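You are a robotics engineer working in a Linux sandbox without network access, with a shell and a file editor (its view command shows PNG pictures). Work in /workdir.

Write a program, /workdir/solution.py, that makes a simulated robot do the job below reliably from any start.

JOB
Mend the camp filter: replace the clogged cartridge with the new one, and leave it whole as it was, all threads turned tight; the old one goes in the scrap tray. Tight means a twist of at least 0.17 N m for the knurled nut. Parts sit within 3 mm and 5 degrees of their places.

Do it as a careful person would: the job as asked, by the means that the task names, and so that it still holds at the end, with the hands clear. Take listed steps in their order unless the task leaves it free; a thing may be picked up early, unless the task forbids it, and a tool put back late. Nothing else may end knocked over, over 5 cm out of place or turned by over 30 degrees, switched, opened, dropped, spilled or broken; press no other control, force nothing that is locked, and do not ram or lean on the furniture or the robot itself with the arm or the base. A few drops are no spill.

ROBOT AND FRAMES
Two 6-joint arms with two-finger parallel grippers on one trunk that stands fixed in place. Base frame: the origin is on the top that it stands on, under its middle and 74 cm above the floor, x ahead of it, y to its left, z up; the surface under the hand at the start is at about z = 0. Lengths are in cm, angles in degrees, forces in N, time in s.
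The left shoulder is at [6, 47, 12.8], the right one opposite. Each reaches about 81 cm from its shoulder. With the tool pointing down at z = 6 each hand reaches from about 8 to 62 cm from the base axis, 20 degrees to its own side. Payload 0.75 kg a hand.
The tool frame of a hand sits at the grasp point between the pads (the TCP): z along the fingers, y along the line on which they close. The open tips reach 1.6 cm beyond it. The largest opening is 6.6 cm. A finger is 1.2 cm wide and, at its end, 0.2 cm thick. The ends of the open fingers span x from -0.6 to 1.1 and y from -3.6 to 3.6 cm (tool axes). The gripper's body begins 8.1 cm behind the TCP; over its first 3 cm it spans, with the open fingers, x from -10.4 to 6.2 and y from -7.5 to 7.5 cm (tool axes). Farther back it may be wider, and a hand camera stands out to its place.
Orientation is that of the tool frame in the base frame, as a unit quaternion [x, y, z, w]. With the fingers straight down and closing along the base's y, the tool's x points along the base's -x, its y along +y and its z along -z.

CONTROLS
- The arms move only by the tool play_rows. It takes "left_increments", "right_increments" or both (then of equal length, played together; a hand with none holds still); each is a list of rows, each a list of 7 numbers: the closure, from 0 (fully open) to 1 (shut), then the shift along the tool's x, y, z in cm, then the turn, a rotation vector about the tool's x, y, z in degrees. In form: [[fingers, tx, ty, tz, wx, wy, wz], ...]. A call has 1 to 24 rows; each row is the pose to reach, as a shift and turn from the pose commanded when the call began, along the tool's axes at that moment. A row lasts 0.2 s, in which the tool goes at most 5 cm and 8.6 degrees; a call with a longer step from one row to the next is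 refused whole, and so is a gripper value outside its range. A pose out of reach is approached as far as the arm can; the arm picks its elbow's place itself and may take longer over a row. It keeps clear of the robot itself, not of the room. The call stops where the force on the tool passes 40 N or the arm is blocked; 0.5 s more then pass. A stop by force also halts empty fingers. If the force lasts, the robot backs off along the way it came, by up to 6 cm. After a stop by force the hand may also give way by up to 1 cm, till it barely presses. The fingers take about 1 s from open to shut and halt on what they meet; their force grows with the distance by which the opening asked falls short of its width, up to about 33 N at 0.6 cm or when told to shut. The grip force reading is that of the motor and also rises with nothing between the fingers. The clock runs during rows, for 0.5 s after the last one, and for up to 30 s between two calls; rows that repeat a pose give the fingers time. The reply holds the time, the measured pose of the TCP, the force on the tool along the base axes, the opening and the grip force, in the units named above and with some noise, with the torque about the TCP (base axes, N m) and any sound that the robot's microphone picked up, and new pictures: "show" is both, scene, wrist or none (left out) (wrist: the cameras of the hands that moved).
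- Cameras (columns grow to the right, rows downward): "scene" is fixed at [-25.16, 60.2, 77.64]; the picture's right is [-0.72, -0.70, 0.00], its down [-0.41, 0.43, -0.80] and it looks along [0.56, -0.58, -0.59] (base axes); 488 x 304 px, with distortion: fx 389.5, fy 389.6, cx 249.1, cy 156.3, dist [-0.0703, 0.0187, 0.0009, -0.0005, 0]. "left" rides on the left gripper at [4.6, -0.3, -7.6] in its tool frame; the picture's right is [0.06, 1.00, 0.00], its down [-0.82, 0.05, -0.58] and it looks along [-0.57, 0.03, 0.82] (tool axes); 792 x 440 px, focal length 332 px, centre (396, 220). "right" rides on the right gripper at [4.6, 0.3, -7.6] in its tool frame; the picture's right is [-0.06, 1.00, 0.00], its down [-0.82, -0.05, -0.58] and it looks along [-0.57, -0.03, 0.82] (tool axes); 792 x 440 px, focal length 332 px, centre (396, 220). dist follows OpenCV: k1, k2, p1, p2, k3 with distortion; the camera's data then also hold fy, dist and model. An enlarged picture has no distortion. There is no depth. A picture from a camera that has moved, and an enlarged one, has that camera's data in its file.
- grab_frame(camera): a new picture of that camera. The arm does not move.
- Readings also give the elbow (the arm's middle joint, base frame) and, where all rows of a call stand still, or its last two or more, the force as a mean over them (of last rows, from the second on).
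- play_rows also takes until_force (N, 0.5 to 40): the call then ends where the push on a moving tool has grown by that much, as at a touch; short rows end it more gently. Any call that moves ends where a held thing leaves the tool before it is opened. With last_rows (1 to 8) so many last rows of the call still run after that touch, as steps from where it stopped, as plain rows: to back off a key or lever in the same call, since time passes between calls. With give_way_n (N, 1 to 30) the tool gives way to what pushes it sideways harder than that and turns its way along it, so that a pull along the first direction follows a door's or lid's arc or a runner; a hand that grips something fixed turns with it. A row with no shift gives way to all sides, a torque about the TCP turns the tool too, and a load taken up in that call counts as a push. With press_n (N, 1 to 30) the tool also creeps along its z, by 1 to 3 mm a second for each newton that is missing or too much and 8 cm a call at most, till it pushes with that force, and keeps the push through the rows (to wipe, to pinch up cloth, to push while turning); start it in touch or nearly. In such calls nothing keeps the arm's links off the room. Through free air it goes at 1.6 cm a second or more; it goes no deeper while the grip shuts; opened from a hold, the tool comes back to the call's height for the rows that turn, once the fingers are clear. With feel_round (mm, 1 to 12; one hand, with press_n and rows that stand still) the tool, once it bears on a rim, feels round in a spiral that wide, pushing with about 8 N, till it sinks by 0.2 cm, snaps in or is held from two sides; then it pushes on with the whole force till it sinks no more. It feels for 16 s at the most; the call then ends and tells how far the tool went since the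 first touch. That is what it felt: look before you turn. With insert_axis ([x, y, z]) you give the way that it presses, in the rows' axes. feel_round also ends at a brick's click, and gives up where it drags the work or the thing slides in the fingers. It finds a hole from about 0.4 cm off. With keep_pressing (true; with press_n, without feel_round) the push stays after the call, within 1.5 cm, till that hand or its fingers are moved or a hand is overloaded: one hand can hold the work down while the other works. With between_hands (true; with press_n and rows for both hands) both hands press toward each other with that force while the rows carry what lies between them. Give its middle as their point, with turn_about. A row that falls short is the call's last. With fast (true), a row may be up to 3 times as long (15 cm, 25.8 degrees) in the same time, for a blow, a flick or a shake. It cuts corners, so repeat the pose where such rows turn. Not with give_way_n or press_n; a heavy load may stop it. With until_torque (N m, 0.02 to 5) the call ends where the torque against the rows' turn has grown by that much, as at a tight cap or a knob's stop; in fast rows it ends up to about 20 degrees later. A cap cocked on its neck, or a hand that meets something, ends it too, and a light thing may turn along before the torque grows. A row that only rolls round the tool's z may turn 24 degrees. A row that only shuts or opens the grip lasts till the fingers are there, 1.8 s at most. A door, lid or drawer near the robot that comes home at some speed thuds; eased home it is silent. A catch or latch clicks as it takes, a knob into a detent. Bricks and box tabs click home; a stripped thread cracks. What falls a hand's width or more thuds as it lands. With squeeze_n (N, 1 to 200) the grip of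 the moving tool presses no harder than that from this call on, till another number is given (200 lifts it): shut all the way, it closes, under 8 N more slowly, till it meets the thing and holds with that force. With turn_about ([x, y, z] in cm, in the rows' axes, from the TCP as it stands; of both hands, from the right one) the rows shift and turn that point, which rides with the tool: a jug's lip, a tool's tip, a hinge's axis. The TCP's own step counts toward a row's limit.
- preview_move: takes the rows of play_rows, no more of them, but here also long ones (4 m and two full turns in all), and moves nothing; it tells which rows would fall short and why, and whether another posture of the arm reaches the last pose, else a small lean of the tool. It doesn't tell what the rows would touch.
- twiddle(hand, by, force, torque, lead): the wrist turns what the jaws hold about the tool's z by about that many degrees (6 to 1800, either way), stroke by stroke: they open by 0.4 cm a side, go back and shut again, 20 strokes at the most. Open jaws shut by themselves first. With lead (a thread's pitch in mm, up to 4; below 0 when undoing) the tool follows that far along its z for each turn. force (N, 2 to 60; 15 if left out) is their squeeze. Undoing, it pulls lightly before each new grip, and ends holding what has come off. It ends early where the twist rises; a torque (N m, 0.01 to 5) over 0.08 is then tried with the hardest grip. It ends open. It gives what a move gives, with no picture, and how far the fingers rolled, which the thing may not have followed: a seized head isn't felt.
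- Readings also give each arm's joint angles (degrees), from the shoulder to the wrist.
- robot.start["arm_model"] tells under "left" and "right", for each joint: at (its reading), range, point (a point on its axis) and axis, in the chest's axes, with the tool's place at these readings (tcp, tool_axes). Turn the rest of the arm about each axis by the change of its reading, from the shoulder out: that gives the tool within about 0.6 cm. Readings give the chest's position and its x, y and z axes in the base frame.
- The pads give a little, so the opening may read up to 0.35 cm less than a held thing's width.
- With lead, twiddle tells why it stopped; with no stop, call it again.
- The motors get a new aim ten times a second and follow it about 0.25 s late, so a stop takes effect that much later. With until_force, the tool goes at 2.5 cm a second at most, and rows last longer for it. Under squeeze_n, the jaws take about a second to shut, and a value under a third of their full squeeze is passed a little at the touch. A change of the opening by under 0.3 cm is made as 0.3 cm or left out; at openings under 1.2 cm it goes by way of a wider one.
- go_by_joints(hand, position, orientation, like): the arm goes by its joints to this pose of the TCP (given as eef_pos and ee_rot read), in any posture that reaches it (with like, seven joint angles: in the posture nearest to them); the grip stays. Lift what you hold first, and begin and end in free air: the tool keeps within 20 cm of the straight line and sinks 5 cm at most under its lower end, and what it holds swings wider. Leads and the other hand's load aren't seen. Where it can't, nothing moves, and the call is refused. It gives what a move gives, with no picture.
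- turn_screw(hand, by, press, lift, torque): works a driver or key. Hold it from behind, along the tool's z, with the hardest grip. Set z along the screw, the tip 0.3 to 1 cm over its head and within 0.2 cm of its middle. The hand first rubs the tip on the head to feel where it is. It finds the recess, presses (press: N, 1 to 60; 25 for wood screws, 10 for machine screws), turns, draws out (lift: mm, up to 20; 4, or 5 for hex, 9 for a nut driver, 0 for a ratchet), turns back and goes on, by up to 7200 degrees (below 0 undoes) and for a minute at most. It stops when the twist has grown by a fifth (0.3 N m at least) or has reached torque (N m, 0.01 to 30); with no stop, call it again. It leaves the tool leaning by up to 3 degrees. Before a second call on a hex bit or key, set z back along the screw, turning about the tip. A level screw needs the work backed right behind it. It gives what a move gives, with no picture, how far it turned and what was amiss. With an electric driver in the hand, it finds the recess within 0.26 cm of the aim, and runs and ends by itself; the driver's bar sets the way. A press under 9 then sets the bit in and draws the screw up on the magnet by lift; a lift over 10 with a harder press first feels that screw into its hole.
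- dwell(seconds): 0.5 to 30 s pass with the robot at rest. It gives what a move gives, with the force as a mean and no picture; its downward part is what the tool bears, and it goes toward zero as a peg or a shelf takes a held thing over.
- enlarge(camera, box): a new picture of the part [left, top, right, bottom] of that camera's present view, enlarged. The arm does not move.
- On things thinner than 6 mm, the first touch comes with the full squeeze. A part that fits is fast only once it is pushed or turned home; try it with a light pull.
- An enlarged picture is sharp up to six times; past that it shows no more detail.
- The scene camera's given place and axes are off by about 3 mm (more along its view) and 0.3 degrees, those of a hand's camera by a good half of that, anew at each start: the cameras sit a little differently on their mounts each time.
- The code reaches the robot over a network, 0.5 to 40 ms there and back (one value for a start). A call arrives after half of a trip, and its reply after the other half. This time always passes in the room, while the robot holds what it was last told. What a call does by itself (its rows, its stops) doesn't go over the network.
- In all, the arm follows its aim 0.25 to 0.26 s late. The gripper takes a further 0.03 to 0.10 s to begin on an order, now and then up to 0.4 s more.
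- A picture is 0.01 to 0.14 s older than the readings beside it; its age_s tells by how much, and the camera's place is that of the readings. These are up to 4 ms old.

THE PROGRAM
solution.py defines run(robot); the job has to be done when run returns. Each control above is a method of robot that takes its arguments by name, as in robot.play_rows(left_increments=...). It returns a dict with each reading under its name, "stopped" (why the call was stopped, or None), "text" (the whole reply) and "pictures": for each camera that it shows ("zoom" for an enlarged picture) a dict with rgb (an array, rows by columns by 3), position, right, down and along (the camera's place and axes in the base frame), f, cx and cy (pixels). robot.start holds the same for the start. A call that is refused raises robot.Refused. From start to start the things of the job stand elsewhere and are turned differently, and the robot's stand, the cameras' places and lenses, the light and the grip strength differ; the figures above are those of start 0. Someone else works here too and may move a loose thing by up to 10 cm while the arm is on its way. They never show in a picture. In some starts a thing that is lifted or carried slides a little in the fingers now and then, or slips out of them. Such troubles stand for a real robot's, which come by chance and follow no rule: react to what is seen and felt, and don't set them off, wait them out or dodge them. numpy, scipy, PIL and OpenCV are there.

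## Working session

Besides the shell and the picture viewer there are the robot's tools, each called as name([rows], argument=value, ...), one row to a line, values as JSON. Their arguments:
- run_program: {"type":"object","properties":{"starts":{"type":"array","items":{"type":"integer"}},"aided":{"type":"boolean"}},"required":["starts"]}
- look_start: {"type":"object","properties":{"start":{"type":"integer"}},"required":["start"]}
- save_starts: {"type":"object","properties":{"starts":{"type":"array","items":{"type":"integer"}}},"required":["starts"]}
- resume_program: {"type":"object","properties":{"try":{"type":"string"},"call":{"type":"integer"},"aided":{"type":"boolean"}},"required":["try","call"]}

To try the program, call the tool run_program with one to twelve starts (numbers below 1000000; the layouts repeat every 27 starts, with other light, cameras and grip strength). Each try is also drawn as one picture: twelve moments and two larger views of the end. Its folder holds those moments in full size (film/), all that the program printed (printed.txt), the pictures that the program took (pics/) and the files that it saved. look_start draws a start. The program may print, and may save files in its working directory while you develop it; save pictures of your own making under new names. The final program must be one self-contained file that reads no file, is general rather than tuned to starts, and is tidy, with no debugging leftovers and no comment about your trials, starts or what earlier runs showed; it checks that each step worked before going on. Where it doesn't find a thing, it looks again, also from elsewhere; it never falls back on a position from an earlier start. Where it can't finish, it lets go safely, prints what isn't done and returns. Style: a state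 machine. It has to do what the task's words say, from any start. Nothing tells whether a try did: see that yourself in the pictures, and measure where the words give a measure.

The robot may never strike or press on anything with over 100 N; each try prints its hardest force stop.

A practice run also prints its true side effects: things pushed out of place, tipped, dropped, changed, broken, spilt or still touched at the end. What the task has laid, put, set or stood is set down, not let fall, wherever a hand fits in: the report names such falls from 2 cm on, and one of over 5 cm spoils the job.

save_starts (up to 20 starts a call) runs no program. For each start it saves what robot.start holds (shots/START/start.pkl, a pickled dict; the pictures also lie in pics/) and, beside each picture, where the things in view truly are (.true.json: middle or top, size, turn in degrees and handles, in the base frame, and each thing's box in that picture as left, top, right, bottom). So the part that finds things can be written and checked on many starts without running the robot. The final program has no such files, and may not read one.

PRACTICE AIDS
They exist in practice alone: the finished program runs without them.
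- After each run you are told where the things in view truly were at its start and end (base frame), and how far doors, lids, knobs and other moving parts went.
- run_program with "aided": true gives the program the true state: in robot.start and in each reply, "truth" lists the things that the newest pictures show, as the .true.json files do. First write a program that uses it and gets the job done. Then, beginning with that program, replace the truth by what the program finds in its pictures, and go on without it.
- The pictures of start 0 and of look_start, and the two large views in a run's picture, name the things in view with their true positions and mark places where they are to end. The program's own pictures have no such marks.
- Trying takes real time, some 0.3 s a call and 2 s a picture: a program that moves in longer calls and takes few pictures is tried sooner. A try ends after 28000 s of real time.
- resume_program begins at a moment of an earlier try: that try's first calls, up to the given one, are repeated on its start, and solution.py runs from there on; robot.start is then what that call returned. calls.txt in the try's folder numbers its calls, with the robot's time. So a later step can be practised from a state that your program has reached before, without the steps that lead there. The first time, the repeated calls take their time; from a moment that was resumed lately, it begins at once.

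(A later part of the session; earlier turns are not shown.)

```bash
cd /workdir && cat src/f_job.py && cat src/c_arm.py
```

```text
# ---------------------------------------------------------------- the job, as a state machine

EASY_REACH, FARTHEST_REACH = 48.7, 50.0
HELPER_LEANS = [0, 15, 30, 42]


class Job(Bench):
    """Each state does one step and returns the next state."""

    def __init__(self, robot):
        super().__init__(robot)
        self.home, self.scrapped = None, False
        self.started, self.tight = set(), set(self.nuts)
        self.setbacks = (Trouble, robot.Refused)
        self.interrupted, self.failures = None, 0

    def survey(self):
        """Find the filter, calibrate both arms on it, and chart the table."""
        arms, views = (self.helper, self.arm), {}
        for arm in arms:
            arm.take_command()
            arm.open()
            arm.rest()
        for arm in arms:
            arm.gain, views[arm] = 1.0, []
            for lookout in self.lookouts(arm, 5 * self.failures):
                arm.travel(lookout)
                views[arm].append(arm.look())
            arm.gain = table_gain([view.image for view in views[arm]])
            for view in views[arm]:
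                view.image *= arm.gain
            arm.learn_from_fingers(views[arm][-1])
            views[arm] += self.calibrate(arm, views[arm])
            arm.rest()
        for arm in arms:
            for view in views[arm]:
                view.camera = arm.camera(view.q)
        views = views[self.arm] + views[self.helper]
        for part in (self.tray, self.new):
            if not self.spot(views, part, [part.kind]):
                raise Trouble(f"the {part.name} is nowhere to be seen")
        self.heights = chart(views, self.clouds())
        self.helper, self.arm = sorted(arms, key=lambda arm: arm.distance(self.pose(self.tray).p))
        pose = self.belief.filter()
        bearing = self.arm.bearing(pose.p)
        self.home = upright(pose.p, bearing + wrap(pose.yaw - bearing, 180))
        self.belief.filter_moved(0, 0, to=self.home)
        return self.make_room

    @staticmethod
    def base_patch(views):
        """The rough pose of the filter's blue base; None if these pictures do not show it."""
        colour, z, area = BASE.patch
        patches = [patch for view in views for patch in view.patches(colour, z) if 0.35 * area < patch[1] < 1.6 * area]
        return min(patches, key=lambda patch: abs(patch[1] - area))[0] if patches else None

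    def calibrate(self, arm, overview):
        """Look at the filter from several sides."""
        rough = self.base_patch(overview) if self.home is None else self.belief.filter()
        if rough is None:
            raise Trouble("the filter is nowhere to be seen")
        bearing, distance, views, fixes = arm.bearing(rough.p), arm.distance(rough.p), [], 0
        for back, z, aside, lean in ((15, 29, 0, 0), (11, 25, 35, 8), (11, 25, -35, 8), (20, 23, 0, 20)):
            lookout = arm.out(bearing, min(distance - back, 47), z + 1.5 * self.failures)
            lean += 1.5 * max(distance - back - 47, 0)
            arm.travel(Pose(lookout.p, pointing_down(bearing + aside, lean)))
            views.append(arm.look())
            arm.learn_from_fingers(views[-1])
            if self.home is None:
                self.home = self.base_patch(views) or rough
                self.belief.filter_moved(3, 6, to=self.home)
            fixes += bool(self.sees_filter(arm, views[-1], search=60 if fixes < 2 else 20))
        if fixes < 3:
            self.home = None
            raise Trouble("the filter could not be measured")
        return views

    def work_place(self):
        """The nearest place along the filter's length at which the upright hand reaches both nuts."""
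        for shift in [0, *np.arange(1.5, 25, 0.5)]:
            place = self.belief.filter() @ Pose([-shift, 0, 0])
            if self.arm.distance(place([ROD_OFFSET, 0, 0])) <= (EASY_REACH if shift else FARTHEST_REACH):
                return place
        raise Trouble("the filter cannot be brought within reach")

    def make_room(self):
        """Move the new cartridge aside if it stands where the filter has to go."""
        arm, new = self.arm, self.new
        ends, clouds = (self.belief.filter(), self.work_place()), list(FILTER_BULK)
        if span(ends[1].p - ends[0].p) >= 1:
            clouds.append(PULLING.shifted([-4, 0, 0])(hand_cloud(FULL_OPENING)))
        track = [np.vstack([end(cloud) for end in ends]) for cloud in clouds]
        room, point = self.room(new, extra=track), self.pose(new).p
        if new.on is arm or room.gap(point) < 6.5 or room.approach(arm, CARTRIDGE, point)[0] < 2.5:
            if new.on is not arm:
                self.take(arm, new)
            self.park(arm, new, track)
        return self.draw_near

    def slide(self, place, within):
        """Move the filter along its length, low down so that it does not tip.

        It is drawn by its hose barb, or pushed with both fingertips.
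        """
        arm = self.arm
        for _ in range(4):
            way = self.belief.filter().inverse()(place.p)[0]
            if abs(way) < within:
                return
            hold = PULLING if way < 0 else PUSHING
            self.view_filter()
            arm.open(3.5 if way < 0 else FULL_OPENING)
            arm.travel(self.belief.filter() @ hold.shifted([-4, 0, 5]))
            self.look_at_filter(arm)
            arm.move(self.belief.filter() @ hold.shifted([-1.5, 0, 0.5]), speed=1)
            self.sees_filter(arm, arm.look())
            arm.move(self.belief.filter() @ hold, speed=0.4)
            if way < 0:
                arm.settle(self.belief.filter() @ hold)
                arm.shut(BARB.squeeze)
                if abs(arm.width - BARB.width) > 0.5:
                    raise Trouble("the fingers did not close well on the filter's barb")
            arm.move(place @ hold.shifted([np.sign(way), 0, 0]), speed=0.6)
            self.belief.filter_moved(0.5 + 0.05 * abs(way), 1 + 0.4 * abs(way), to=arm.pose() @ hold.inverse())
            arm.relax()
            arm.open(3.5 if way < 0 else FULL_OPENING)
            arm.move(place @ hold.shifted([-4, 0, 2]), speed=1)
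            self.view_filter()
        raise Trouble("the filter does not slide to where it should")

    def view_filter(self):
        """Look at the filter from some way off; search for it if it is not where it was."""
        arm = self.arm
        for aside in (0, 0, 20, -20):
            pose = self.belief.filter()
            arm.travel(arm.out(arm.bearing(pose.p) + aside, min(arm.distance(pose.p) - 16, 47), 26, 5), self.hang(arm))
            view = arm.look()
            if self.sees_filter(arm, view, search=30):
                return
            patch = self.base_patch([view])
            if patch:
                self.belief.filter_moved(1.5, 5, to=upright(patch.p, pose.yaw + wrap(patch.yaw - pose.yaw, 180)))
        raise Trouble("the filter is not where it was")

    def draw_near(self):
        self.slide(self.work_place(), within=1.3)
        return self.take_apart

    def take_apart(self):
        """Take off the topmost part and park it."""
        part = next((part for part in self.nuts + self.stack[::-1] if part.on != TABLE), None)
        if part is None:
            return self.take_out_old
        if part.on == FILTER and part in self.nuts:
            self.come_to_nut(part)
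            if len(self.tight) == 2:
                self.find_roll_axis()
            self.tight.clear()
            self.unscrew(part)
        elif part.on == FILTER:
            self.take(self.arm, part)
        self.park(self.arm, part)
        return self.take_apart

    def tray_leans(self, room):
        point = flat(self.pose(self.tray).p) + TRAY_FLOOR * UP
        return [lean for lean in HELPER_LEANS if room.approach(self.helper, CARTRIDGE, point, leans=[lean])[0] > 0]

    def relay_spot(self):
        """A place on the table that both arms reach: (point, yaw of the working hand)."""
        room, options = self.room(self.old, self.tray), []
        leans = self.tray_leans(room)
        for point in CELLS[22::2, ::2].reshape(-1, 3):
            if leans and self.arm.distance(point) < 57 and self.helper.distance(point) < 68 and room.gap(point) > 4.5:
                gap, yaw, _ = room.approach(self.arm, CARTRIDGE, point)
                other_gap, _, lean = room.approach(self.helper, CARTRIDGE, point, leans=leans) if gap > 1 else (0, 0, 0)
                if other_gap > 1:
                    reach = max(self.arm.distance(point), self.helper.distance(point), 50)
                    options.append((gap + other_gap + 0.4 * min(room.gap(point), 8) - 0.04 * lean - 0.1 * reach, point, yaw))
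        if not options:
            raise Trouble("there is no place where both arms reach")
        return max(options, key=lambda option: option[0])[1:]

    def helper_can_get(self, part):
        room = self.room(part, self.tray)
        return room.approach(self.helper, part.kind, self.pose(part).p, leans=self.tray_leans(room))[0] > 0.5

    def take_out_old(self):
        """Stand the clogged cartridge where the other arm can get it."""
        arm, old = self.arm, self.old
        if old.on == TABLE and span(self.pose(old)(old.kind.body).mean(0) - self.pose(self.tray).p) < 3:
            self.scrapped = True
            return self.put_together
        if old.on == FILTER or old.on == TABLE and not self.helper_can_get(old):
            self.helper.rest()
            self.take(arm, old)
        if old.on is arm:
            self.set_down(arm, old, *self.relay_spot())
        arm.rest()
        return self.scrap_old

    def scrap_old(self):
        helper, old = self.helper, self.old
        if old.on is not helper:
            self.find(helper, self.tray)
            self.take(helper, old, self.tray_leans(self.room(old, self.tray)))
        self.find(helper, self.tray)
        point = flat(self.pose(self.tray).p) + TRAY_FLOOR * UP
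        lean = angle_between(old.local.axis, -UP)
        self.set_down(helper, old, point, self.room(old, self.tray).approach(helper, CARTRIDGE, point, leans=[lean])[1])
        self.scrapped = True
        helper.rest()
        return self.put_together

    def put_together(self):
        """Put the next part on."""
        part = next((part for part in [self.new] + self.stack if part.on != FILTER or not self.sits(part)), None)
        if part is None:
            return self.start_nuts
        if part.on is not self.arm:
            self.take(self.arm, part)
        self.fit(part)
        return self.put_together

    def start_nuts(self):
        """Put the next nut on its rod."""
        nut = next((nut for nut in self.nuts if nut not in self.started), None)
        if nut is None:
            return self.run_nuts_down
        if nut.on == FILTER:
            self.come_to_nut(nut)
            self.unscrew(nut)
        elif nut.on == TABLE:
            self.take(self.arm, nut)
        self.start_nut(nut)
        self.started.add(nut)
        return self.start_nuts

    def run_nuts_down(self):
        for nut in self.nuts[::-1]:
            self.come_to_nut(nut)
            self.run_down(nut)
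        return self.tighten_nuts

    def tighten_nuts(self):
        nut = next((nut for nut in self.nuts if nut not in self.tight), None)
        if nut is None:
            return self.put_back
        self.come_to_nut(nut)
        self.tighten(nut)
        self.tight.add(nut)
        return self.tighten_nuts

    def put_back(self):
        self.slide(self.home, within=1.5)
        self.arm.rest()
        return None

    # setbacks

    def free_hand(self, arm):
        """Keep what is still held and can come along, let go of all else, and go up."""
        part = self.held(arm)
        if part and abs(arm.width - part.kind.width) > 0.7:
            self.lose(arm, part)
        elif part in self.nuts and np.linalg.norm(self.pose(part).p - self.seat(part, 0).p) < THREAD + 0.25:
            part.on, part.local = FILTER, Pose(part.seat + THREAD * UP)
        arm.relax()
        if not self.held(arm):
            arm.open(max(arm.width + 1.2, 3.5))
        arm.move(arm.pose().raised(2), speed=0.4)
        arm.rise(self.hang(arm))
        arm.take_command()

    def is_in_place(self, part):
        """Look down on the filter to see whether a part is in its place there."""
        arm, before = self.arm, (part.kind, part.on, part.local)
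        kinds = [kind for kind in part.kind.attitudes() if not kind.tilt]
        arm.open()
        arm.travel(self.seat(part, self.work_yaw(part)).raised(kinds[0].clear + 2 + self.failures) @ kinds[0].grasp())
        view = self.look_at_filter(arm)
        for kind in kinds:
            part.kind, part.on, part.local = kind, FILTER, Pose(part.seat + THREAD * UP * (kind is NUT))
            if self.sees(view, part):
                self.note_found(part)
                return True
        part.kind, part.on, part.local = before
        return False

    def check_pile(self):
        """See whether a lost part has dropped back into its place, and whether the topmost ones are still there."""
        order = [self.old, self.new] + self.stack + self.nuts
        pile = [part for part in order if part.on == FILTER]
        loose = [part for part in order[order.index(pile[-1]) + 1 if pile else 0:-2] + self.nuts if part.lost_by is self.arm]
        for part in loose + pile[::-1]:
            if part.on == FILTER and part in self.nuts or self.is_in_place(part):
                return
            self.lose(self.arm, part)

    def recover(self):
        """Get the hands free, see how things stand, and go back to the step that failed."""
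        arm, helper = self.arm, self.helper
        self.free_hand(helper)
        self.free_hand(arm)
        if self.interrupted == self.survey:
            return self.survey
        helper.rest(self.hang(helper))
        part = self.held(arm)
        if part:
            self.park(arm, part)
            self.lose(arm, part)
        self.belief.filter_moved(0.3, 1.5)
        self.view_filter()
        self.check_pile()
        for part in self.parts:
            if part.lost_by is helper:
                arm.rest()
                self.find(helper, part)
                helper.rest()
            elif part.lost_by:
                self.find(arm, part)
        return self.take_out_old if self.interrupted == self.scrap_old else self.interrupted

    def give_up(self):
        """Put down what is held, draw the arms back, and say what is not done."""
        for arm in (self.helper, self.arm):
            try:
                self.free_hand(arm)
                if self.held(arm):
                    self.park(arm, self.held(arm))
                arm.rest()
            except self.setbacks as trouble:
                print(f"Setback: {trouble}")
        if not self.scrapped:
            print("Not done: the clogged cartridge is not in the scrap tray")
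        for part in [self.new] + self.stack + self.nuts:
            if part.on != FILTER:
                print(f"Not done: the {part.name} is not on the filter")
< truncated lines 341-394 >
...lf.state[26:] = *to.p[:2], to.yaw

    def learn(self, view, edges, seems, blockers=(), search=0, upper=()):
        """Fit the edges of a known thing, with those high up on it; seems(state) is where it would seem to be.

        Tells whether that worked; None if too little of the thing is in sight to say.
        """
        expected = seems(self.state)
        H = np.array([expected.to(seems(self.state + 0.01 * e)) / 0.01 for e in np.eye(29)]).T
        spread = H @ self.doubt @ H.T + np.diag([0.01] * 3 + [0.03] * 3) ** 2
        sight = locate(view, edges, expected, spread, blockers, search, reaches=(10, 6, 4, 2.5, 2))
        if upper:
            starts = best_lean(view, upper, sight.pose, blockers, 6 if search > 30 else 2), expected
            sight = max((locate(view, edges + upper, expected, spread, blockers, start=start) for start in starts),
                        key=lambda each: each.matched)
        change = expected.to(sight.pose)
        if not sight.sure or sight.share < 0.55 or change @ np.linalg.solve(spread, change) > 40:
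            return False if sight.expected > 70 else None
        gain = self.doubt @ H.T @ np.linalg.inv(spread)
        remaining = np.linalg.inv(np.linalg.inv(spread) + sight.information)
        self.state = self.state + gain @ change
        self.doubt = self.doubt - gain @ (spread - remaining) @ gain.T
        return True


# ---------------------------------------------------------------- one arm

SAFE_LEVEL = 21.0
SHAKE = (0.9, -0.7, 0.55, -0.4, 0.25, -0.12, 0)


class Arm:
    """An arm with its hand and camera. q holds the joint readings; poses are true ones."""

    def __init__(self, robot, name, belief):
        self.robot, self.name, self.belief = robot, name, belief
        start = robot.start
        self.first = 0 if name == "right" else 13
        self.signs = np.array([1, 1, 1, 1, 1, 1] if name == "right" else [-1, 1, 1, -1, 1, -1])
        self.shoulder = np.add(start["chest position"], start["arm_model"][name]["point"][1])
        self.read(start)
        reading = forward(self.q)[0].shifted(self.shoulder)
        self.mount = reading.inverse() @ View(start["pictures"][name]).camera
        self.command = self.q - self.lag(self.q, 0)
        self.closure, self.gain, self.last_fix, self.relative_calls = 0.0, 1.0, self.q, 0

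    # readings and poses

    def read(self, reply):
        q = np.delete(reply[self.name + "_joint angles"], 2) * self.signs
        rotation = Rotation.from_quat(reply[self.name + "_ee_rot"]).as_matrix()
        self.q = self.refined(q, Pose(reply[self.name + "_eef_pos"], rotation))
        self.width = reply[self.name + "_width"]
        self.twist = float(np.dot(reply[self.name + "_wrist_torque"], -rotation[:, 2]))
        return reply

    def refined(self, q, reading):
        """Joint angles near q that agree with a read tool pose, which has finer steps than they."""
        pose, J = forward(q)
        weights = np.array([1 / 0.015] * 3 + [1 / 0.07] * 3)
        J, miss = J.T * weights, pose.shifted(self.shoulder).to(reading) * weights
        return q + np.linalg.solve(J @ J.T + np.eye(6) / 0.05 ** 2, J @ miss)

    def errors(self, state=None):
        return (self.belief.state if state is None else state)[self.first:self.first + 13]

    def offsets(self, state=None):
        errors = self.errors(state)
        return errors[:6] + np.eye(6)[5] * errors[12]

    def lens(self, state=None):
        return self.mount.nudged(self.errors(state)[6:12])

    def pose(self, q=None, state=None):
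        return forward((self.q if q is None else q) + self.offsets(state))[0].shifted(self.shoulder)

    def camera(self, q=None, state=None):
        return self.pose(q, state) @ self.lens(state)

    def joints(self, pose):
        """The readings at which the tool truly has this pose; None if it is out of reach."""
        q = inverse(pose.shifted(-self.shoulder))
        if q is None:
            return None
        q = q - self.offsets()
        return q if np.all((q > JOINT_LOW) & (q < JOINT_HIGH)) else None

    def reach(self, pose):
        """The readings for this pose, with the hand leaning outwards as far as it must to get there."""
        sideways = towards(self.bearing(pose.p) + 90)
        for lean in np.arange(0, 50, 0.5):
            q = self.joints(Pose(pose.p, turn(-lean * sideways) @ pose.R))
            if q is not None:
                return q
        raise Trouble(f"the {self.name} arm cannot reach {np.round(pose.p)}")

    def bearing(self, point):
        return heading(point - self.shoulder)

    def distance(self, point):
        return span(point - self.shoulder)

    def out(self, bearing, distance, z, lean=0.0):
        return Pose(flat(self.shoulder) + distance * towards(bearing) + z * UP, pointing_down(bearing, lean))

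    # pictures

    def look(self):
        view = View(self.robot.grab_frame(camera=self.name)["pictures"][self.name], self.gain)
        self.q = self.refined(self.q, view.camera @ self.mount.inverse())
        self.belief.forget(self.first + 12, 1)
        return self.placed(view)

    def zoom(self, view, point, reach):
        """An enlarged part of the present view that shows so many cm round a point."""
        size = np.array(view.image.shape[1::-1])
        half = np.minimum(reach * view.scale(point), size / 2 - 1)
        middle = np.clip(view.project(point), half, size - half)
        box = [int(v) for v in np.r_[middle - half, middle + half]]
        return self.placed(View(self.robot.enlarge(camera=self.name, box=box)["pictures"]["zoom"], self.gain))

    def placed(self, view):
        view.q, view.camera = self.q, self.camera()
        view.hidden = view.cover([self.pose()(cloud) for cloud in finger_clouds(self.width)])
        return view

    def learn_from_fingers(self, view):
        camera, hidden, view.hidden = self.camera(), view.hidden, 0 * view.hidden
        self.belief.learn(view, finger_edges(self.width), lambda state: camera @ self.lens(state).inverse(), search=24)
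        view.camera, view.hidden = self.camera(), hidden

    def learn_from_filter(self, view, upper, blockers, search):
        moved = min(np.abs(self.q - self.last_fix)[:5].max() / 30, 1) + 0.05
        self.belief.loosen(self.first, [0.08 * np.sqrt(moved)] * 6)
        self.last_fix = self.q
        worked = self.belief.learn(
            view, BASE.edges, lambda state: view.camera @ self.camera(state=state).inverse() @ self.belief.filter(state),
            blockers, search, upper)
        view.camera = self.camera()
        return worked

    # motion

    @staticmethod
    def lag(q, way):
        """How far the joints rest off their command, by gravity and by friction against the way they went."""
        pose = forward(q)[0]
        out = span(pose.p - HAND * pose.axis)
        sag = np.array([0, 0.028 * out + 0.1, 0.33, 0, 0.05, 0])
        return sag - way * np.array([0.15, 0.3 + 0.019 * out, 0.42, 0.22, 0.25, 0.2])

    def send(self, steps, command, **options):
        """One call of rows. Tells why it was stopped, if it was."""
        rows = [[float(v) for v in (self.closure, *step)] for step in steps]
        stopped = self.read(self.robot.play_rows(**{self.name + "_increments": rows}, **options))["stopped"]
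        self.command = self.q.copy() if stopped else command
        self.relative_calls += 1
        return stopped

    def play(self, commands, **options):
        """Send joint commands as rows, in as many calls as they need."""
        path = [self.command]
        for command in commands:
            step = (command - path[-1]) @ np.stack([forward(path[-1])[1].T, forward(command)[1].T])
            parts = int(max(np.linalg.norm(step[:, :3], axis=1).max() / 4.5, np.linalg.norm(step[:, 3:], axis=1).max() / 8))
            path += list(np.linspace(path[-1], command, parts + 2)[1:])
        for first in range(1, len(path), 24):
            origin, batch = forward(self.command)[0].inverse(), path[first:first + 24]
            steps = [Pose().to(origin @ forward(command)[0]) for command in batch]
            stopped = self.send(steps, batch[-1], **options)
            if stopped:
                raise Trouble(f"the {self.name} arm was stopped: {stopped}")

    def follow(self, path):
        """Pass through these joint readings, leading each joint by its friction."""
        path = np.array([self.q] + list(path))
        ways = np.clip(np.diff(path, axis=0) / 0.03, -1, 1)
        self.play([q - self.lag(q, way) for q, way in zip(path[1:], ways)])

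    @staticmethod
    def shares(count):
        """Even steps from 0 to 1, the last one short."""
        count = int(count) + 2
        return np.r_[np.arange(1, count) / (count - 0.7), 1]

    def move(self, goal, speed=2.5):
        """Go straight to a pose, at so many cm a row."""
        start = self.pose()
        step = start.to(goal)
        rows = max(np.linalg.norm(step[:3]) / speed, np.linalg.norm(step[3:]) / 6)
        self.follow([self.reach(start.nudged(step * share)) for share in self.shares(rows)])

    def sweep(self, goal):
        """Swing to a pose joint by joint, never lower than the two ends."""
        start, end = self.pose(), self.reach(goal)
        path = []
        for share in self.shares(max(np.linalg.norm(goal.p - start.p) / 3.2, np.abs(end - self.q).max() / 7)):
            pose = self.pose(self.q + share * (end - self.q))
            path.append(self.reach(pose.raised(start.p[2] + share * (goal.p[2] - start.p[2]) - pose.p[2])))
        self.follow(path)
        if np.linalg.norm(self.pose().p - goal.p) > 3:
            raise Trouble(f"the {self.name} arm did not get to {np.round(goal.p)}")

    def rise(self, hang=FINGERTIP):
        """Go straight up till what hangs so far under the TCP is above the filter."""
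        pose = self.pose()
        if pose.p[2] < SAFE_LEVEL + hang - 0.4:
            self.move(pose.raised(SAFE_LEVEL + hang - pose.p[2]))

    def travel(self, goal, hang=FINGERTIP):
        """Go up, across and down to a pose."""
        over = goal.raised(max(SAFE_LEVEL + hang - goal.p[2], 0))
        self.rise(hang)
        if self.relative_calls > 20:
            self.take_command()
        self.sweep(over)
        if over.p[2] > goal.p[2]:
            self.move(goal)

    def rest(self, hang=FINGERTIP):
        home = self.out(0, 24, 32)
        if np.linalg.norm(home.p - self.pose().p) > 2:
            self.travel(home, hang)

    def wrist_turn(self, q, point, by):
        """The turns of the three wrist joints that shift a point of the tool by x and y and turn it by a yaw."""
        pose, J = forward(q + self.offsets())
        shift = J[:3, 3:] + np.radians(np.cross(J[3:, 3:].T, pose.R @ point)).T
        return np.clip(np.linalg.solve(np.vstack([shift[:2], J[5, 3:]]), by), -2.5, 2.5)

    def trim(self, goal, point, within, hovers=False):
        """Bring a point of the tool over its goal with the light wrist joints, shaking off their friction.

        If the tool hovers, it is aimed such that a dip of the arm takes it there.
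        """
        at_rest = self.q - self.lag(self.q, 0)
        for _ in range(5):
            q = self.q + hovers * self.dip(self.pose().p[2] - goal.p[2])
            miss = np.r_[(goal(point) - self.pose(q)(point))[:2], self.pose(q).to(goal)[5]]
            if span(miss) < within and abs(miss[2]) < 8 * within:
                break
            wrist = self.q[3:] + self.wrist_turn(q, point, miss)
            self.play([np.r_[at_rest[:3], wrist + shake] for shake in SHAKE])

    def settle(self, goal, point=np.zeros(3), hover=0.0, within=0.1):
        """Bring a point of the tool to its place in a pose close by, or to so many cm over that."""
        def miss():
            return self.pose(self.q + self.dip(hover)).to(goal)

        for _ in range(2):
            if span(miss()) > 0.3 or np.linalg.norm(miss()[3:]) > 1:
                self.follow([self.reach(goal) - self.dip(hover)])
        if abs(miss()[2]) > 1.3:
            raise Trouble(f"the {self.name} hand is held up on its way to {np.round(goal.p)}")
        lead = 0.0
        for _ in range(4):
            if abs(miss()[2]) < 0.13:
                break
            depth = lead - miss()[2]
            lead = np.clip(depth - self.nod(depth), -0.3, 0.3)
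        self.trim(goal, point, within, hover > 0)

    def dip(self, depth):
        """The turn of the shoulder joint that lowers the tool so far."""
        return np.array([0, np.degrees(depth / self.distance(self.pose().p)), 0, 0, 0, 0])

    def nod(self, depth):
        """Lower or raise the tool by the shoulder joint alone; tells how far it really went."""
        height, dip = self.pose().p[2], self.dip(depth)
        self.follow([self.q + dip * share for share in self.shares(abs(depth) / 0.25)])
        return height - self.pose().p[2]

    def sinks(self, depth):
        """Lower the tool so far in light steps; tells whether nothing stopped it on the way."""
        level = self.pose().p[2] - depth
        while self.pose().p[2] > level:
            if self.nod(0.45) < 0.13:
                self.relax()
                return False
        return True

    def worm(self, depth, sway, point):
        """Lower the tool slowly while the wrist sways a point of it to and fro, in one direction after the other."""
        start, steps = self.q, np.linspace(0, 1, 48)[1:]
        strokes = sway * (0.4 + 0.6 * steps) * np.sin(14 * np.pi * steps)
        shifts = [stroke * towards(450 * step) for step, stroke in zip(steps, strokes)]
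        self.follow([start + self.dip(depth * step) + np.r_[0, 0, 0, self.wrist_turn(start, point, shift)]
                     for step, shift in zip(steps, shifts)])

    def relax(self):
        self.follow([self.q])

    def roll(self, by, speed=22, **options):
        """Turn the hand about its own axis. Tells why it was stopped, if it was."""
        count = int(abs(by) / speed) + 1
        steps = [[0, 0, 0, 0, 0, by * (k + 1) / count] for k in range(count)]
        return self.send(steps, self.command + [0, 0, 0, 0, 0, by], **options)

    def open(self, opening=FULL_OPENING):
        self.closure = float(np.clip(1 - opening / FULL_OPENING, 0, 1))
        self.play([self.command])

    def shut(self, squeeze):
        self.closure = 1.0
        self.play([self.command], squeeze_n=squeeze)

    def take_command(self):
        """Make the command a known one, in free air: over many relative rows it creeps."""
        command = self.q - self.lag(self.q, 0)
        pose = forward(command)[0].shifted(self.shoulder)
        self.read(self.robot.go_by_joints(hand=self.name, position=pose.p.tolist(),
                                          orientation=Rotation.from_matrix(pose.R).as_quat().tolist(),
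                                          like=np.insert(command * self.signs, 2, 0).tolist()))
        self.command, self.relative_calls = command, 0
```

```bash
cd /workdir && cat src/b2_models.py && cat dev/t54.py dev/t55.py dev/x10.py dev/x6.py && grep -n "def blueness" -B12 -A45 src/b_vision.py
```

```text
# ---------------------------------------------------------------- the things: origin under the middle, x along the length

class Kind:
    """The shape and looks of a thing, and how it is gripped.

    patch: the colour, height and area of what shows of it from above.
    tips: how high above its underside the fingertips hold it; lean: the hand's lean then.
    clear: how far the hand has to go up from there for the fingers to be over it.
    blur: by how many degrees its tilt in the fingers may be misjudged.
    """
    tilt, bite, mark, stays_down = 0, 0.0, np.zeros(3), False

    def __init__(self, body, edges, patch, width=0.0, tips=0.0, squeeze=0, lean=0.0, pad=0.25, blur=4.0, is_round=True):
        self.body, self.edges, self.patch, self.blur, self.is_round = body, edges, patch, blur, is_round
        self.width, self.tips, self.squeeze, self.lean, self.pad = width, tips, squeeze, lean, pad
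        self.height, self.radius = body[:, 2].max(), np.hypot(body[:, 0], body[:, 1]).max()
        self.opening = min(width + 1.5, FULL_OPENING)
        self.clear = patch[1] - tips + 0.9
        self.standing = self

    def grasp(self, lean=None):
        """The hand's pose, seen from the thing."""
        R = pointing_down(0, self.lean if lean is None else lean)
        height = max(self.tips + self.bite, 0.15 - self.bite * R[2, 2] + 0.45 * abs(R[0, 2]))
        return Pose(UP * height - R @ [self.pad, 0, FINGERTIP - self.bite], R)

    def straddled(self):
        """The same thing, not between the fingertips but under them."""
        kind = copy(self)
        kind.opening, kind.bite = 0.6 * self.width, 0.0
        kind.tips = self.height - 0.1 * self.width * bool(self.tilt)
        return kind

    def attitudes(self):
        """All the ways in which the thing may lie after a fall."""
        kind = self.standing
        if kind is TOPPED_BLOCK:
            return [kind] + BLOCK.attitudes()
        return [kind] + [Fallen(kind, tilt) for tilt in (TUMBLES[kind].tilts if kind in TUMBLES else ())]


class Fallen(Kind):
    """A round thing that has tipped towards x. The origin is under the point of its axis at which it is gripped."""

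    def __init__(self, standing, tilt):
        tumble = TUMBLES[standing]
        pivot = Pose(R=about_y(tilt)) @ Pose(-tumble.grip * UP)
        level = -pivot(standing.body)[:, 2].min()
        self.tilt, self.bite, self.rest = tilt, tumble.bite, pivot.raised(level)
        self.mark, self.stays_down = self.rest(tumble.mark * UP), abs(tilt) > tumble.rights_at
        colour, _, area = standing.patch
        super().__init__(self.rest(standing.body), [Tipped(edge, self.rest) for edge in tumble.edges],
                         (is_bluish if colour is is_blue else colour, self.mark[2], 0.65 * area),
                         standing.width, level - tumble.bite, standing.squeeze, is_round=abs(tilt) == 180)
        self.standing, self.clear = standing, self.height - self.tips + 0.9

    def righted(self):
        """The next attitude on the way to standing."""
        return Fallen(self.standing, np.sign(self.tilt) * (90 if abs(self.tilt) > 100 else TUMBLES[self.standing].rights_at))


def disc(radius, low, high, bevel=0.1):
    return lathe((radius - bevel, low), (radius, low + bevel), (radius, high - bevel), (radius - bevel, high))


def facing(points, eye):
    """Which points of a round part lie on the side that is turned to the eye."""
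    return points[:, :2] @ eye[:2] > (points[:, :2] ** 2).sum(1)


def averted(points, eye):
    return ~facing(points, eye)


def from_above(points, eye):
    return points[:, 2] < eye[2]


def from_below(points, eye):
    return points[:, 2] > eye[2]


def between(low, high):
    return lambda points, eye: (points[:, 2] > low) & (points[:, 2] < high)


FULL_OPENING, FINGERTIP = 6.6, 1.58
ROD_OFFSET, ROD_TOP, TRAY_FLOOR = 5.2, 18.7, 0.4

NUT_HOLE = Outline(circle(0.34, 1.64), darker, from_above, step=1.5, detail=20, on_top=True)
NUT = Kind(np.vstack([disc(1.2, 0.5, 1.7), circle(0.68, 0)]),
           [Outline(disc(1.2, 0.55, 1.7, 0.06), bluer, step=2, on_top=True), NUT_HOLE],
           (is_blue, 1.5, 4.5), width=2.3, tips=0.6, squeeze=20, pad=0.0, blur=6)
YOKE = Kind(box(6.6, 1.3, 0, 1),
            [Outline(box(6.6, 1.29, 1, 1), plainer)]
            + [Outline(circle(0.4, 1, centre=(x, 0)), shadier, step=1.5, detail=15) for x in (-ROD_OFFSET, ROD_OFFSET)],
            (is_grey, 1.0, 34), width=2.6, tips=0.2, squeeze=28, blur=0.8, is_round=False)
DOME = Kind(np.vstack([disc(2.95, 0, 12.6), circle(1.4, 14)]),
            [Outline(disc(1.4, 12.6, 14), deeper, step=2),
             Outline(disc(2.95, 0, 12.6, 0.05), dimmer, between(-1, 12.5), step=4)],
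            (is_blue, 13.6, 7), width=5.9, tips=10.0, squeeze=20, lean=6, blur=1.5)
STRAINER = Kind(disc(2.2, 0, 1),
                [Outline(disc(2.2, 0, 1), greener), Outline(circle(1.93, 1), reverse(greener), detail=24)],
                (is_green, 0.9, 15), width=4.4, tips=0.2, squeeze=20)
BLOCK = Kind(np.vstack([disc(2.2, 0, 2.4), circle(0.5, 3.2)]), [Outline(disc(2.2, 0, 2.4), blacker)],
             (is_dark, 2.0, 16), width=4.4, tips=0.5, squeeze=24)
TOPPED_BLOCK = Kind(disc(2.2, 0, 3.4),
                    [edge.shifted(2.4 * UP) for edge in STRAINER.edges] + [Outline(circle(2.17, 0.05), blacker, facing)],
                    (is_green, 3.3, 15), width=4.4, tips=0.9, squeeze=24)
RING = Kind(disc(1.9, 0, 0.8), [Outline(disc(1.9, 0, 0.8), redder)],
            (is_red, 0.7, 11), width=3.8, tips=0.15, squeeze=5, blur=12)
CARTRIDGE = Kind(np.vstack([disc(2.1, 0, 7.0), circle(0.6, 8.6)]),
                 [Outline(disc(2.1, 6.4, 7.0), bluer, averted), Outline(circle(2.1, 6.4), reverse(warmer), facing),
                  Outline(circle(2.02, 1.25), warmer, facing),
                  Outline(lathe((2.02, 1.25), (2.02, 6.4)), differs, between(1.8, 5.5))],
                 (is_blue, 7.0, 14), width=4.2, tips=4.7, squeeze=24, blur=2.3)

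# How a round thing looks from any side; the tilts at which it rests; where on its axis it is gripped, and how far the
# fingers reach past that; where on its axis its colour is; the tilt from which it drops upright by itself.
Tumble = namedtuple("Tumble", "edges tilts grip bite mark rights_at")
TUMBLES = {
    NUT: Tumble([Outline(disc(1.2, 0.5, 1.7, 0.06), bluer, step=2), Outline(circle(0.68, 0.04), brassier, from_below, step=1.5),
                 Outline(disc(0.69, 0, 0.5, 0.03), differs, between(0.1, 0.45), step=2), NUT_HOLE,
                 Outline(circle(0.32, 0.03), darker, from_below, step=1.5, detail=20)],
                (42, 90, 180), 1.05, 0.45, 1.0, 0),
    DOME: Tumble(DOME.edges, (90,), 9.0, 1.4, 13.3, 0),
    STRAINER: Tumble(STRAINER.edges[:1], (90,), 0.5, 0.5, 0.5, 35),
    BLOCK: Tumble(BLOCK.edges + [Outline(disc(0.5, 2.4, 3.2), as_black, step=1.5)], (90, 155), 1.3, 0.8, 1.3, 15),
    RING: Tumble(RING.edges, (90,), 0.4, 0.5, 0.4, 35),
    CARTRIDGE: Tumble([Outline(disc(2.1, 0, 1.25), bluer, between(-1, 1.1), step=2),
                       Outline(disc(2.1, 6.4, 7.0), bluer, between(6.55, 8), step=2),
                       Outline(disc(0.58, 7.0, 8.6, 0.2), bluer, between(7.3, 9), step=2),
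                       Outline(circle(2.05, 1.25), differs, facing), Outline(circle(2.05, 6.4), differs, facing),
                       CARTRIDGE.edges[-1]], (90,), 4.5, 1.2, 0.6, 0)}

TRAY = Kind(box(6.5, 5.5, 0, 2.5), [Outline(rounded_box(6.5, 5.5, 0, 2.5, 0.8), redder)],
            (is_red, 2.0, 143), is_round=False)
BASE = Kind(box(9.6, 6, 0, 3), [Outline(rounded_box(9.52, 6, 0, 2.85, 0.56), bluer, between(1.4, 3), step=2)],
            (is_blue, 2.4, 230), is_round=False)
BASE_RIMS = ([box(9.9, 0.4, 2, 3) + [0, y, 0] for y in (-6, 6)] + [box(0.4, 6.4, 2, 3) + [x, 0, 0] for x in (-9.5, 9.5)])
ROD = lathe((0.3, 3.5), (0.3, ROD_TOP - 0.15), (0.19, ROD_TOP))
ROD_EDGES = [edge.shifted([x, 0, 0]) for x in (-ROD_OFFSET, ROD_OFFSET) for edge in (
    Outline(ROD, differs, between(5, 18.2), step=4), Outline(ROD, differs, between(18.5, 19), step=1.5, detail=15))]
FILTER_BULK = [BASE.body, box(6.6, 3, 0, 19.7)] + [box(1.1, 0.6, 0, 2.1) + [10.6 * end, 2 * end, 0] for end in (-1, 1)]
BARB = Kind(disc(0.45, 1, 2), [], (None, 2, 2), width=0.9, tips=0.85, squeeze=200, lean=42)
PULLING, PUSHING = Pose([-10.5, -2, 0]) @ BARB.grasp(), Pose([-9.9, -0.3, 0.5]) @ BARB.grasp()

FINGER = np.array([[-1.36, 0.313, -1.5], [-0.2, -0.02, FINGERTIP], [0.678, -0.018, FINGERTIP],
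                   [0.725, 0.393, FINGERTIP], [1.324, 1.813, -1.5]])


def finger_corners(opening, side):
    return (FINGER + [0, opening / 2, 0]) * [1, side, 1]


def finger_edges(opening):
    edges = []
    for side in (-1, 1):
        corners = finger_corners(opening, side)
        for a, b in ((0, 1), (1, 2), (3, 4)):
            a, b = (corners[a], corners[b])[::side]
            edges.append(Line(a + 0.15 * (b - a), b + 0.15 * (a - b), darker))
    return edges


def finger_clouds(opening):
    """Convex pieces that hide what the fingers hide from the hand's camera."""
    clouds = []
    for side in (-1, 1):
        c = finger_corners(opening, side)
        root, knuckle = c[1] + 2.6 * (c[0] - c[1]), c[3] + 1.5 * (c[4] - c[3])
        wide = np.array([0, 14.0 * side, 0])
        clouds += [np.vstack([c, root, knuckle]), np.vstack([root, knuckle, root + wide, knuckle + wide])]
    return clouds


def hand_cloud(opening):
    """Points on the outside of the hand: fingers, rail, camera, motor housing and wrist."""
    half = opening / 2
    fingers = [[x, side * (half + y), z] for back, front, thick, z in ((-0.2, 0.8, 0.4, FINGERTIP), (-1.3, 1.4, 1.8, -1.5))
               for x in (back, front) for y in (0, thick) for side in (-1, 1)]
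    slabs = ((-2.6, 2.9, half + 2.7, -4.5), (-2, 2, 7.5, -7.4), (2, 6.2, 1, -7.4),
             (-12, -4, 2.4, -10), (-12, 6.2, 3, -14), (-4, 4, 4, -20))
    return np.array(fingers + [[x, y, z] for back, front, side, z in slabs
                               for x in np.linspace(back, front, 4) for y in np.linspace(-side, side, 5)])
import glob, re, pickle, zlib, os, sys, time
from multiprocessing import Pool
os.chdir('/tmp'); exec(open(sys.argv[1]).read())
np.set_printoptions(precision=2, suppress=True, linewidth=200)
def load(path):
    d = pickle.loads(zlib.decompress(open(path,'rb').read()))
    v = View.__new__(View); v.__dict__.update(d); v.image = cv2.imdecode(d['image'],1).astype(np.float32); v.camera = Pose(*d['camera']); return v
class FakeArm:
    name='right'
    def __init__(s,p): s.p=p
    def pose(s): return s.p
def bench(v):
    class R: start=None
    b = Bench.__new__(Bench); b.belief = Belief(); b.belief.state[26:] = v.filter
    arm = FakeArm(Pose(*v.hand)); b.arm = arm
    d = Part("dome", DOME, (0, 0, 3), [12, 0.8]); b.new = Part('new', CARTRIDGE); b.stack=[d]*0+[None,None,d,None]
    d.on = arm; d.local = arm.pose().inverse() @ Pose(*v.parts['dome'][1:]); b.parts=[d]
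    return b, arm, d
def one(path):
    v = load(path)
    if v.parts.get('dome',[0])[0] != 'right': return
    b, arm, d = bench(v); P = b.pose(d); way = P.p - b.seat(d,0).p
    if not (span(way)<1.5 and way[2]<11): return
    raw = b.sight(v, d, [0.4,0.4,0.4,3,3,3], 0.5)
    ok = b.measure(arm, d, v); Q = b.pose(d)
    return path[14:], way[2], angle_between(P.axis, raw.pose.axis), raw.share, ok, angle_between(P.axis,Q.axis), span(Q.p-P.p), Q.p[2]-P.p[2], v.truth.get('filter dome',[{}])[0].get('tilt')
paths=[]
for f in sorted(glob.glob('/workdir/runs/0[345]*_start*/log.txt')):
    p=0
    for l in open(f):
        if 'fit dome' in l: p=1
        if 'STATE' in l: p=0
        if p and ' filter r ' in l:
            q = f[:-7]+'v%04d_r.pkl' % int(l[1:].split()[0])
            if os.path.exists(q): paths.append(q)
with Pool(2) as pool: R=[r for r in pool.map(one, paths, 4) if r]
print(len(R), 'not sure', sum(not r[4] for r in R), 'raw tilt percentiles', np.percentile([r[2] for r in R],[50,90,97,100]))
for r in sorted(R,key=lambda r:-r[6])[:10]: print('%s z %.1f rawtilt %.1f share %.2f ok %s tilt %.1f shift %.2f dz %.2f true tilt %s' % r)
import glob, re, pickle, zlib, os, sys, time, json
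from multiprocessing import Pool
os.chdir('/tmp'); exec(open('/workdir/final_v3.py').read())
np.set_printoptions(precision=3, suppress=True, linewidth=200)
def load(path):
    d = pickle.loads(zlib.decompress(open(path,'rb').read()))
    v = View.__new__(View); v.__dict__.update(d); v.image = cv2.imdecode(d['image'],1).astype(np.float32); v.camera = Pose(*d['camera']); return v
def feats(v, pose):
    hole = v.colours(v.project(pose(circle(0.2, 3.3, 6)))[None])[0]
    c = np.median(hole, 0)
    ring = np.median(v.colours(v.project(pose(circle(2.08, 3.4, 12)))[None])[0], 0)
    return c.sum()/TABLE_COLOUR.sum(), float(tint(c)), float(greenness(c)), float(blueness(c)), c.sum()/ring.sum()
def one(path):
    v = load(path)
    if 'carbon block' not in v.parts or 'strainer disc' in v.parts: return
    on,p,R = v.parts['carbon block']; P = Pose(p,R)
    s = locate(v, TOPPED_BLOCK.edges, P, covariance([.6,.6,.3,1,1,.01],R), [], int(np.clip(v.scale(P(3.3*UP)),14,45)))
    if s.sure: return (path[14:], on, v.scale(s.pose(3.3*UP)), *feats(v, s.pose))
paths=[]
for f in sorted(glob.glob('/workdir/runs/0[345]*_start*/log.txt')):
    for l in open(f):
        if 'sees carbon block True' in l:
            q = f[:-7]+'v%04d_r.pkl' % int(l[1:].split()[0])
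            if os.path.exists(q): paths.append(q)
with Pool(2) as pool: R=[r for r in pool.map(one, sorted(set(paths)), 8) if r]
for on in ('filter','table','right'):
    A=np.array([r[3:] for r in R if r[1]==on]); print(on, len(A)); print(np.nanpercentile(A,[0,1,50,99,100],axis=0).T)
for r in sorted(R,key=lambda r:-r[3])[:6]: print(r[:2], np.array(r[2:]))
for i,px in (('386',(263,722-586)),('392',(791-528,713-586)),('402',(1323-1056,677-586))):
    im=cv2.imread(f'/workdir/runs/051_start342/pics/{i}_right.png')[...,::-1].astype(float)
    g=table_gain([cv2.imread(f'/workdir/runs/051_start342/pics/{k}_right.png')[...,::-1].astype(float) for k in ('035','037','039','042','044','046')])
    u,w=int(px[0]*1.5),int(px[1]*1.5); c=np.median((im*g)[w-4:w+5,u-4:u+5].reshape(-1,3),0)
    print(i, c.sum()/TABLE_COLOUR.sum(), tint(c), greenness(c), blueness(c))

def _state(job, nut):
    SPY[0].grab_frame(camera=job.arm.name); T = SPY[0].truth; p = job.pose(nut).p
    t = min(T['knurled nut'], key=lambda x: np.linalg.norm(np.array(x['centre'])[:2] - p[:2]))
    return t['yaw'], T.get('yoke bar', [{}])[0].get('yaw'), T.get('yoke bar', [{}])[0].get('tilt')
_tn = Job.turn_nut
def turn_nut(job, nut, by, **k):
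    _tn(job, nut, by, **k)
    log('CHECK', nut.name, 'q6 %.1f twist %.2f' % (job.arm.q[5], job.arm.twist), _state(job, nut), job.arm.width)
Job.turn_nut = turn_nut
def _pb(job):
    arm = job.arm
    nut = job.nuts[1]
    job.come_to_nut(nut); job.grip_nut(nut, 0, squeeze=200)
    log('CHECK undo', _state(job, nut))
    for k in range(24):
        job.turn_nut(nut, -4)
    job.release_nut()
    arm.rest()
Job.put_back = _pb

# ---- recovery test: let go in mid carry
import random
_f2 = Arm.follow; PLAN = {}; CARRY = [0, None]; NDROPS = 3; SEED = 1
def follow2(arm, path):
    job = JOB[0]; part = job and job.held(arm); path = list(path)
    if not part: 
        if job and not any(job.held(a) for a in (job.arm, job.helper)): CARRY[1] = None
        return _f2(arm, path)
    if not PLAN:
        r = random.Random(str(SPY[0].start['pictures']['right']['rgb'][100:110, 100].tolist()) + str(SEED))
        for k in r.sample(range(1, 17), NDROPS): PLAN[k] = (r.choice(['rise', 'sweep']), r.uniform(0.1, 0.9))
    if CARRY[1] is not part: CARRY[0] += 1; CARRY[1] = part
    names = [f.name for f in traceback.extract_stack(limit=4)]
    phase, share = PLAN.get(CARRY[0], (None, 0))
    if phase in names and len(path) > 3 and arm.closure == 1:
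        PLAN[CARRY[0]] = (None, 0); k = max(int(len(path) * share), 1)
        _f2(arm, path[:k]); at = job.pose(part).p
        arm.closure = max(1 - (part.kind.width + 0.6) / 6.6, 0); _f2(arm, path[k:k + 2]); SPY[0].dwell(seconds=1); arm.shut(20); SPY[0].dwell(seconds=2)
        SPY[0].grab_frame(camera='scene')
        log('DROPPED', part.name, phase, 'at', at, 'filter', job.belief.filter().p[:2], [(t['centre'], t['tilt']) for t in SPY[0].truth.get(NAMES.get(part.name, part.name), [])])
        raise Trouble('dev drop')
    return _f2(arm, path)
Arm.follow = follow2
67-            pose = Pose([*middle, 0], about_z(angle + 90 * (width > length)))
68-            if span(pose.p - self.camera.p) < 2.5 * (self.camera.p[2] - z):
69-                yield pose, cv2.contourArea(rim)
70-
71-    @staticmethod
72-    def shows(pixels, mask):
73-        height, width = mask.shape
74-        u, v = np.moveaxis(np.round(pixels).astype(int), -1, 0)
75-        within = (u > 3) & (u < width - 4) & (v > 3) & (v < height - 4)
76-        return within & (mask[np.clip(v, 0, height - 1), np.clip(u, 0, width - 1)] == 0)
77-
78-
79:def blueness(c):
80-    return (c[..., 2] - c[..., 0]) / (c.sum(-1) + 20)
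81-
82-
83-def redness(c):
84-    return (c[..., 0] - c[..., 1]) / (c.sum(-1) + 20)
85-
86-
87-def greenness(c):
88-    return (c[..., 1] - np.maximum(c[..., 0], c[..., 2])) / (c.sum(-1) + 20)
89-
90-
91-def tint(c):
92-    return (c.max(-1) - c.min(-1)) / (c.sum(-1) + 20)
93-
94-
95-def is_blue(c):
96-    return blueness(c) > 0.1
97-
98-
99-def is_bluish(c):
100-    return blueness(c) > 0.04
101-
102-
103-def is_red(c):
104-    return redness(c) > 0.24
105-
106-
107-def is_green(c):
108-    return greenness(c) > 0.06
109-
110-
111-def is_grey(c):
112-    return (tint(c) < 0.066) & (c.sum(-1) > 0.4 * TABLE_COLOUR.sum())
113-
114-
115-def is_dark(c):
116-    return (tint(c) < 0.08) & (c.sum(-1) < 0.42 * TABLE_COLOUR.sum())
117-
118-
119-def is_table(c):
120-    hue = (np.abs(blueness(c) - blueness(TABLE_COLOUR)) < 0.03) & (np.abs(redness(c) - redness(TABLE_COLOUR)) < 0.02)
121-    return hue & (c.sum(-1) > 0.55 * TABLE_COLOUR.sum())
122-
123-
124-# Edge tests: how well the colours on the two sides of an edge suit it.
```

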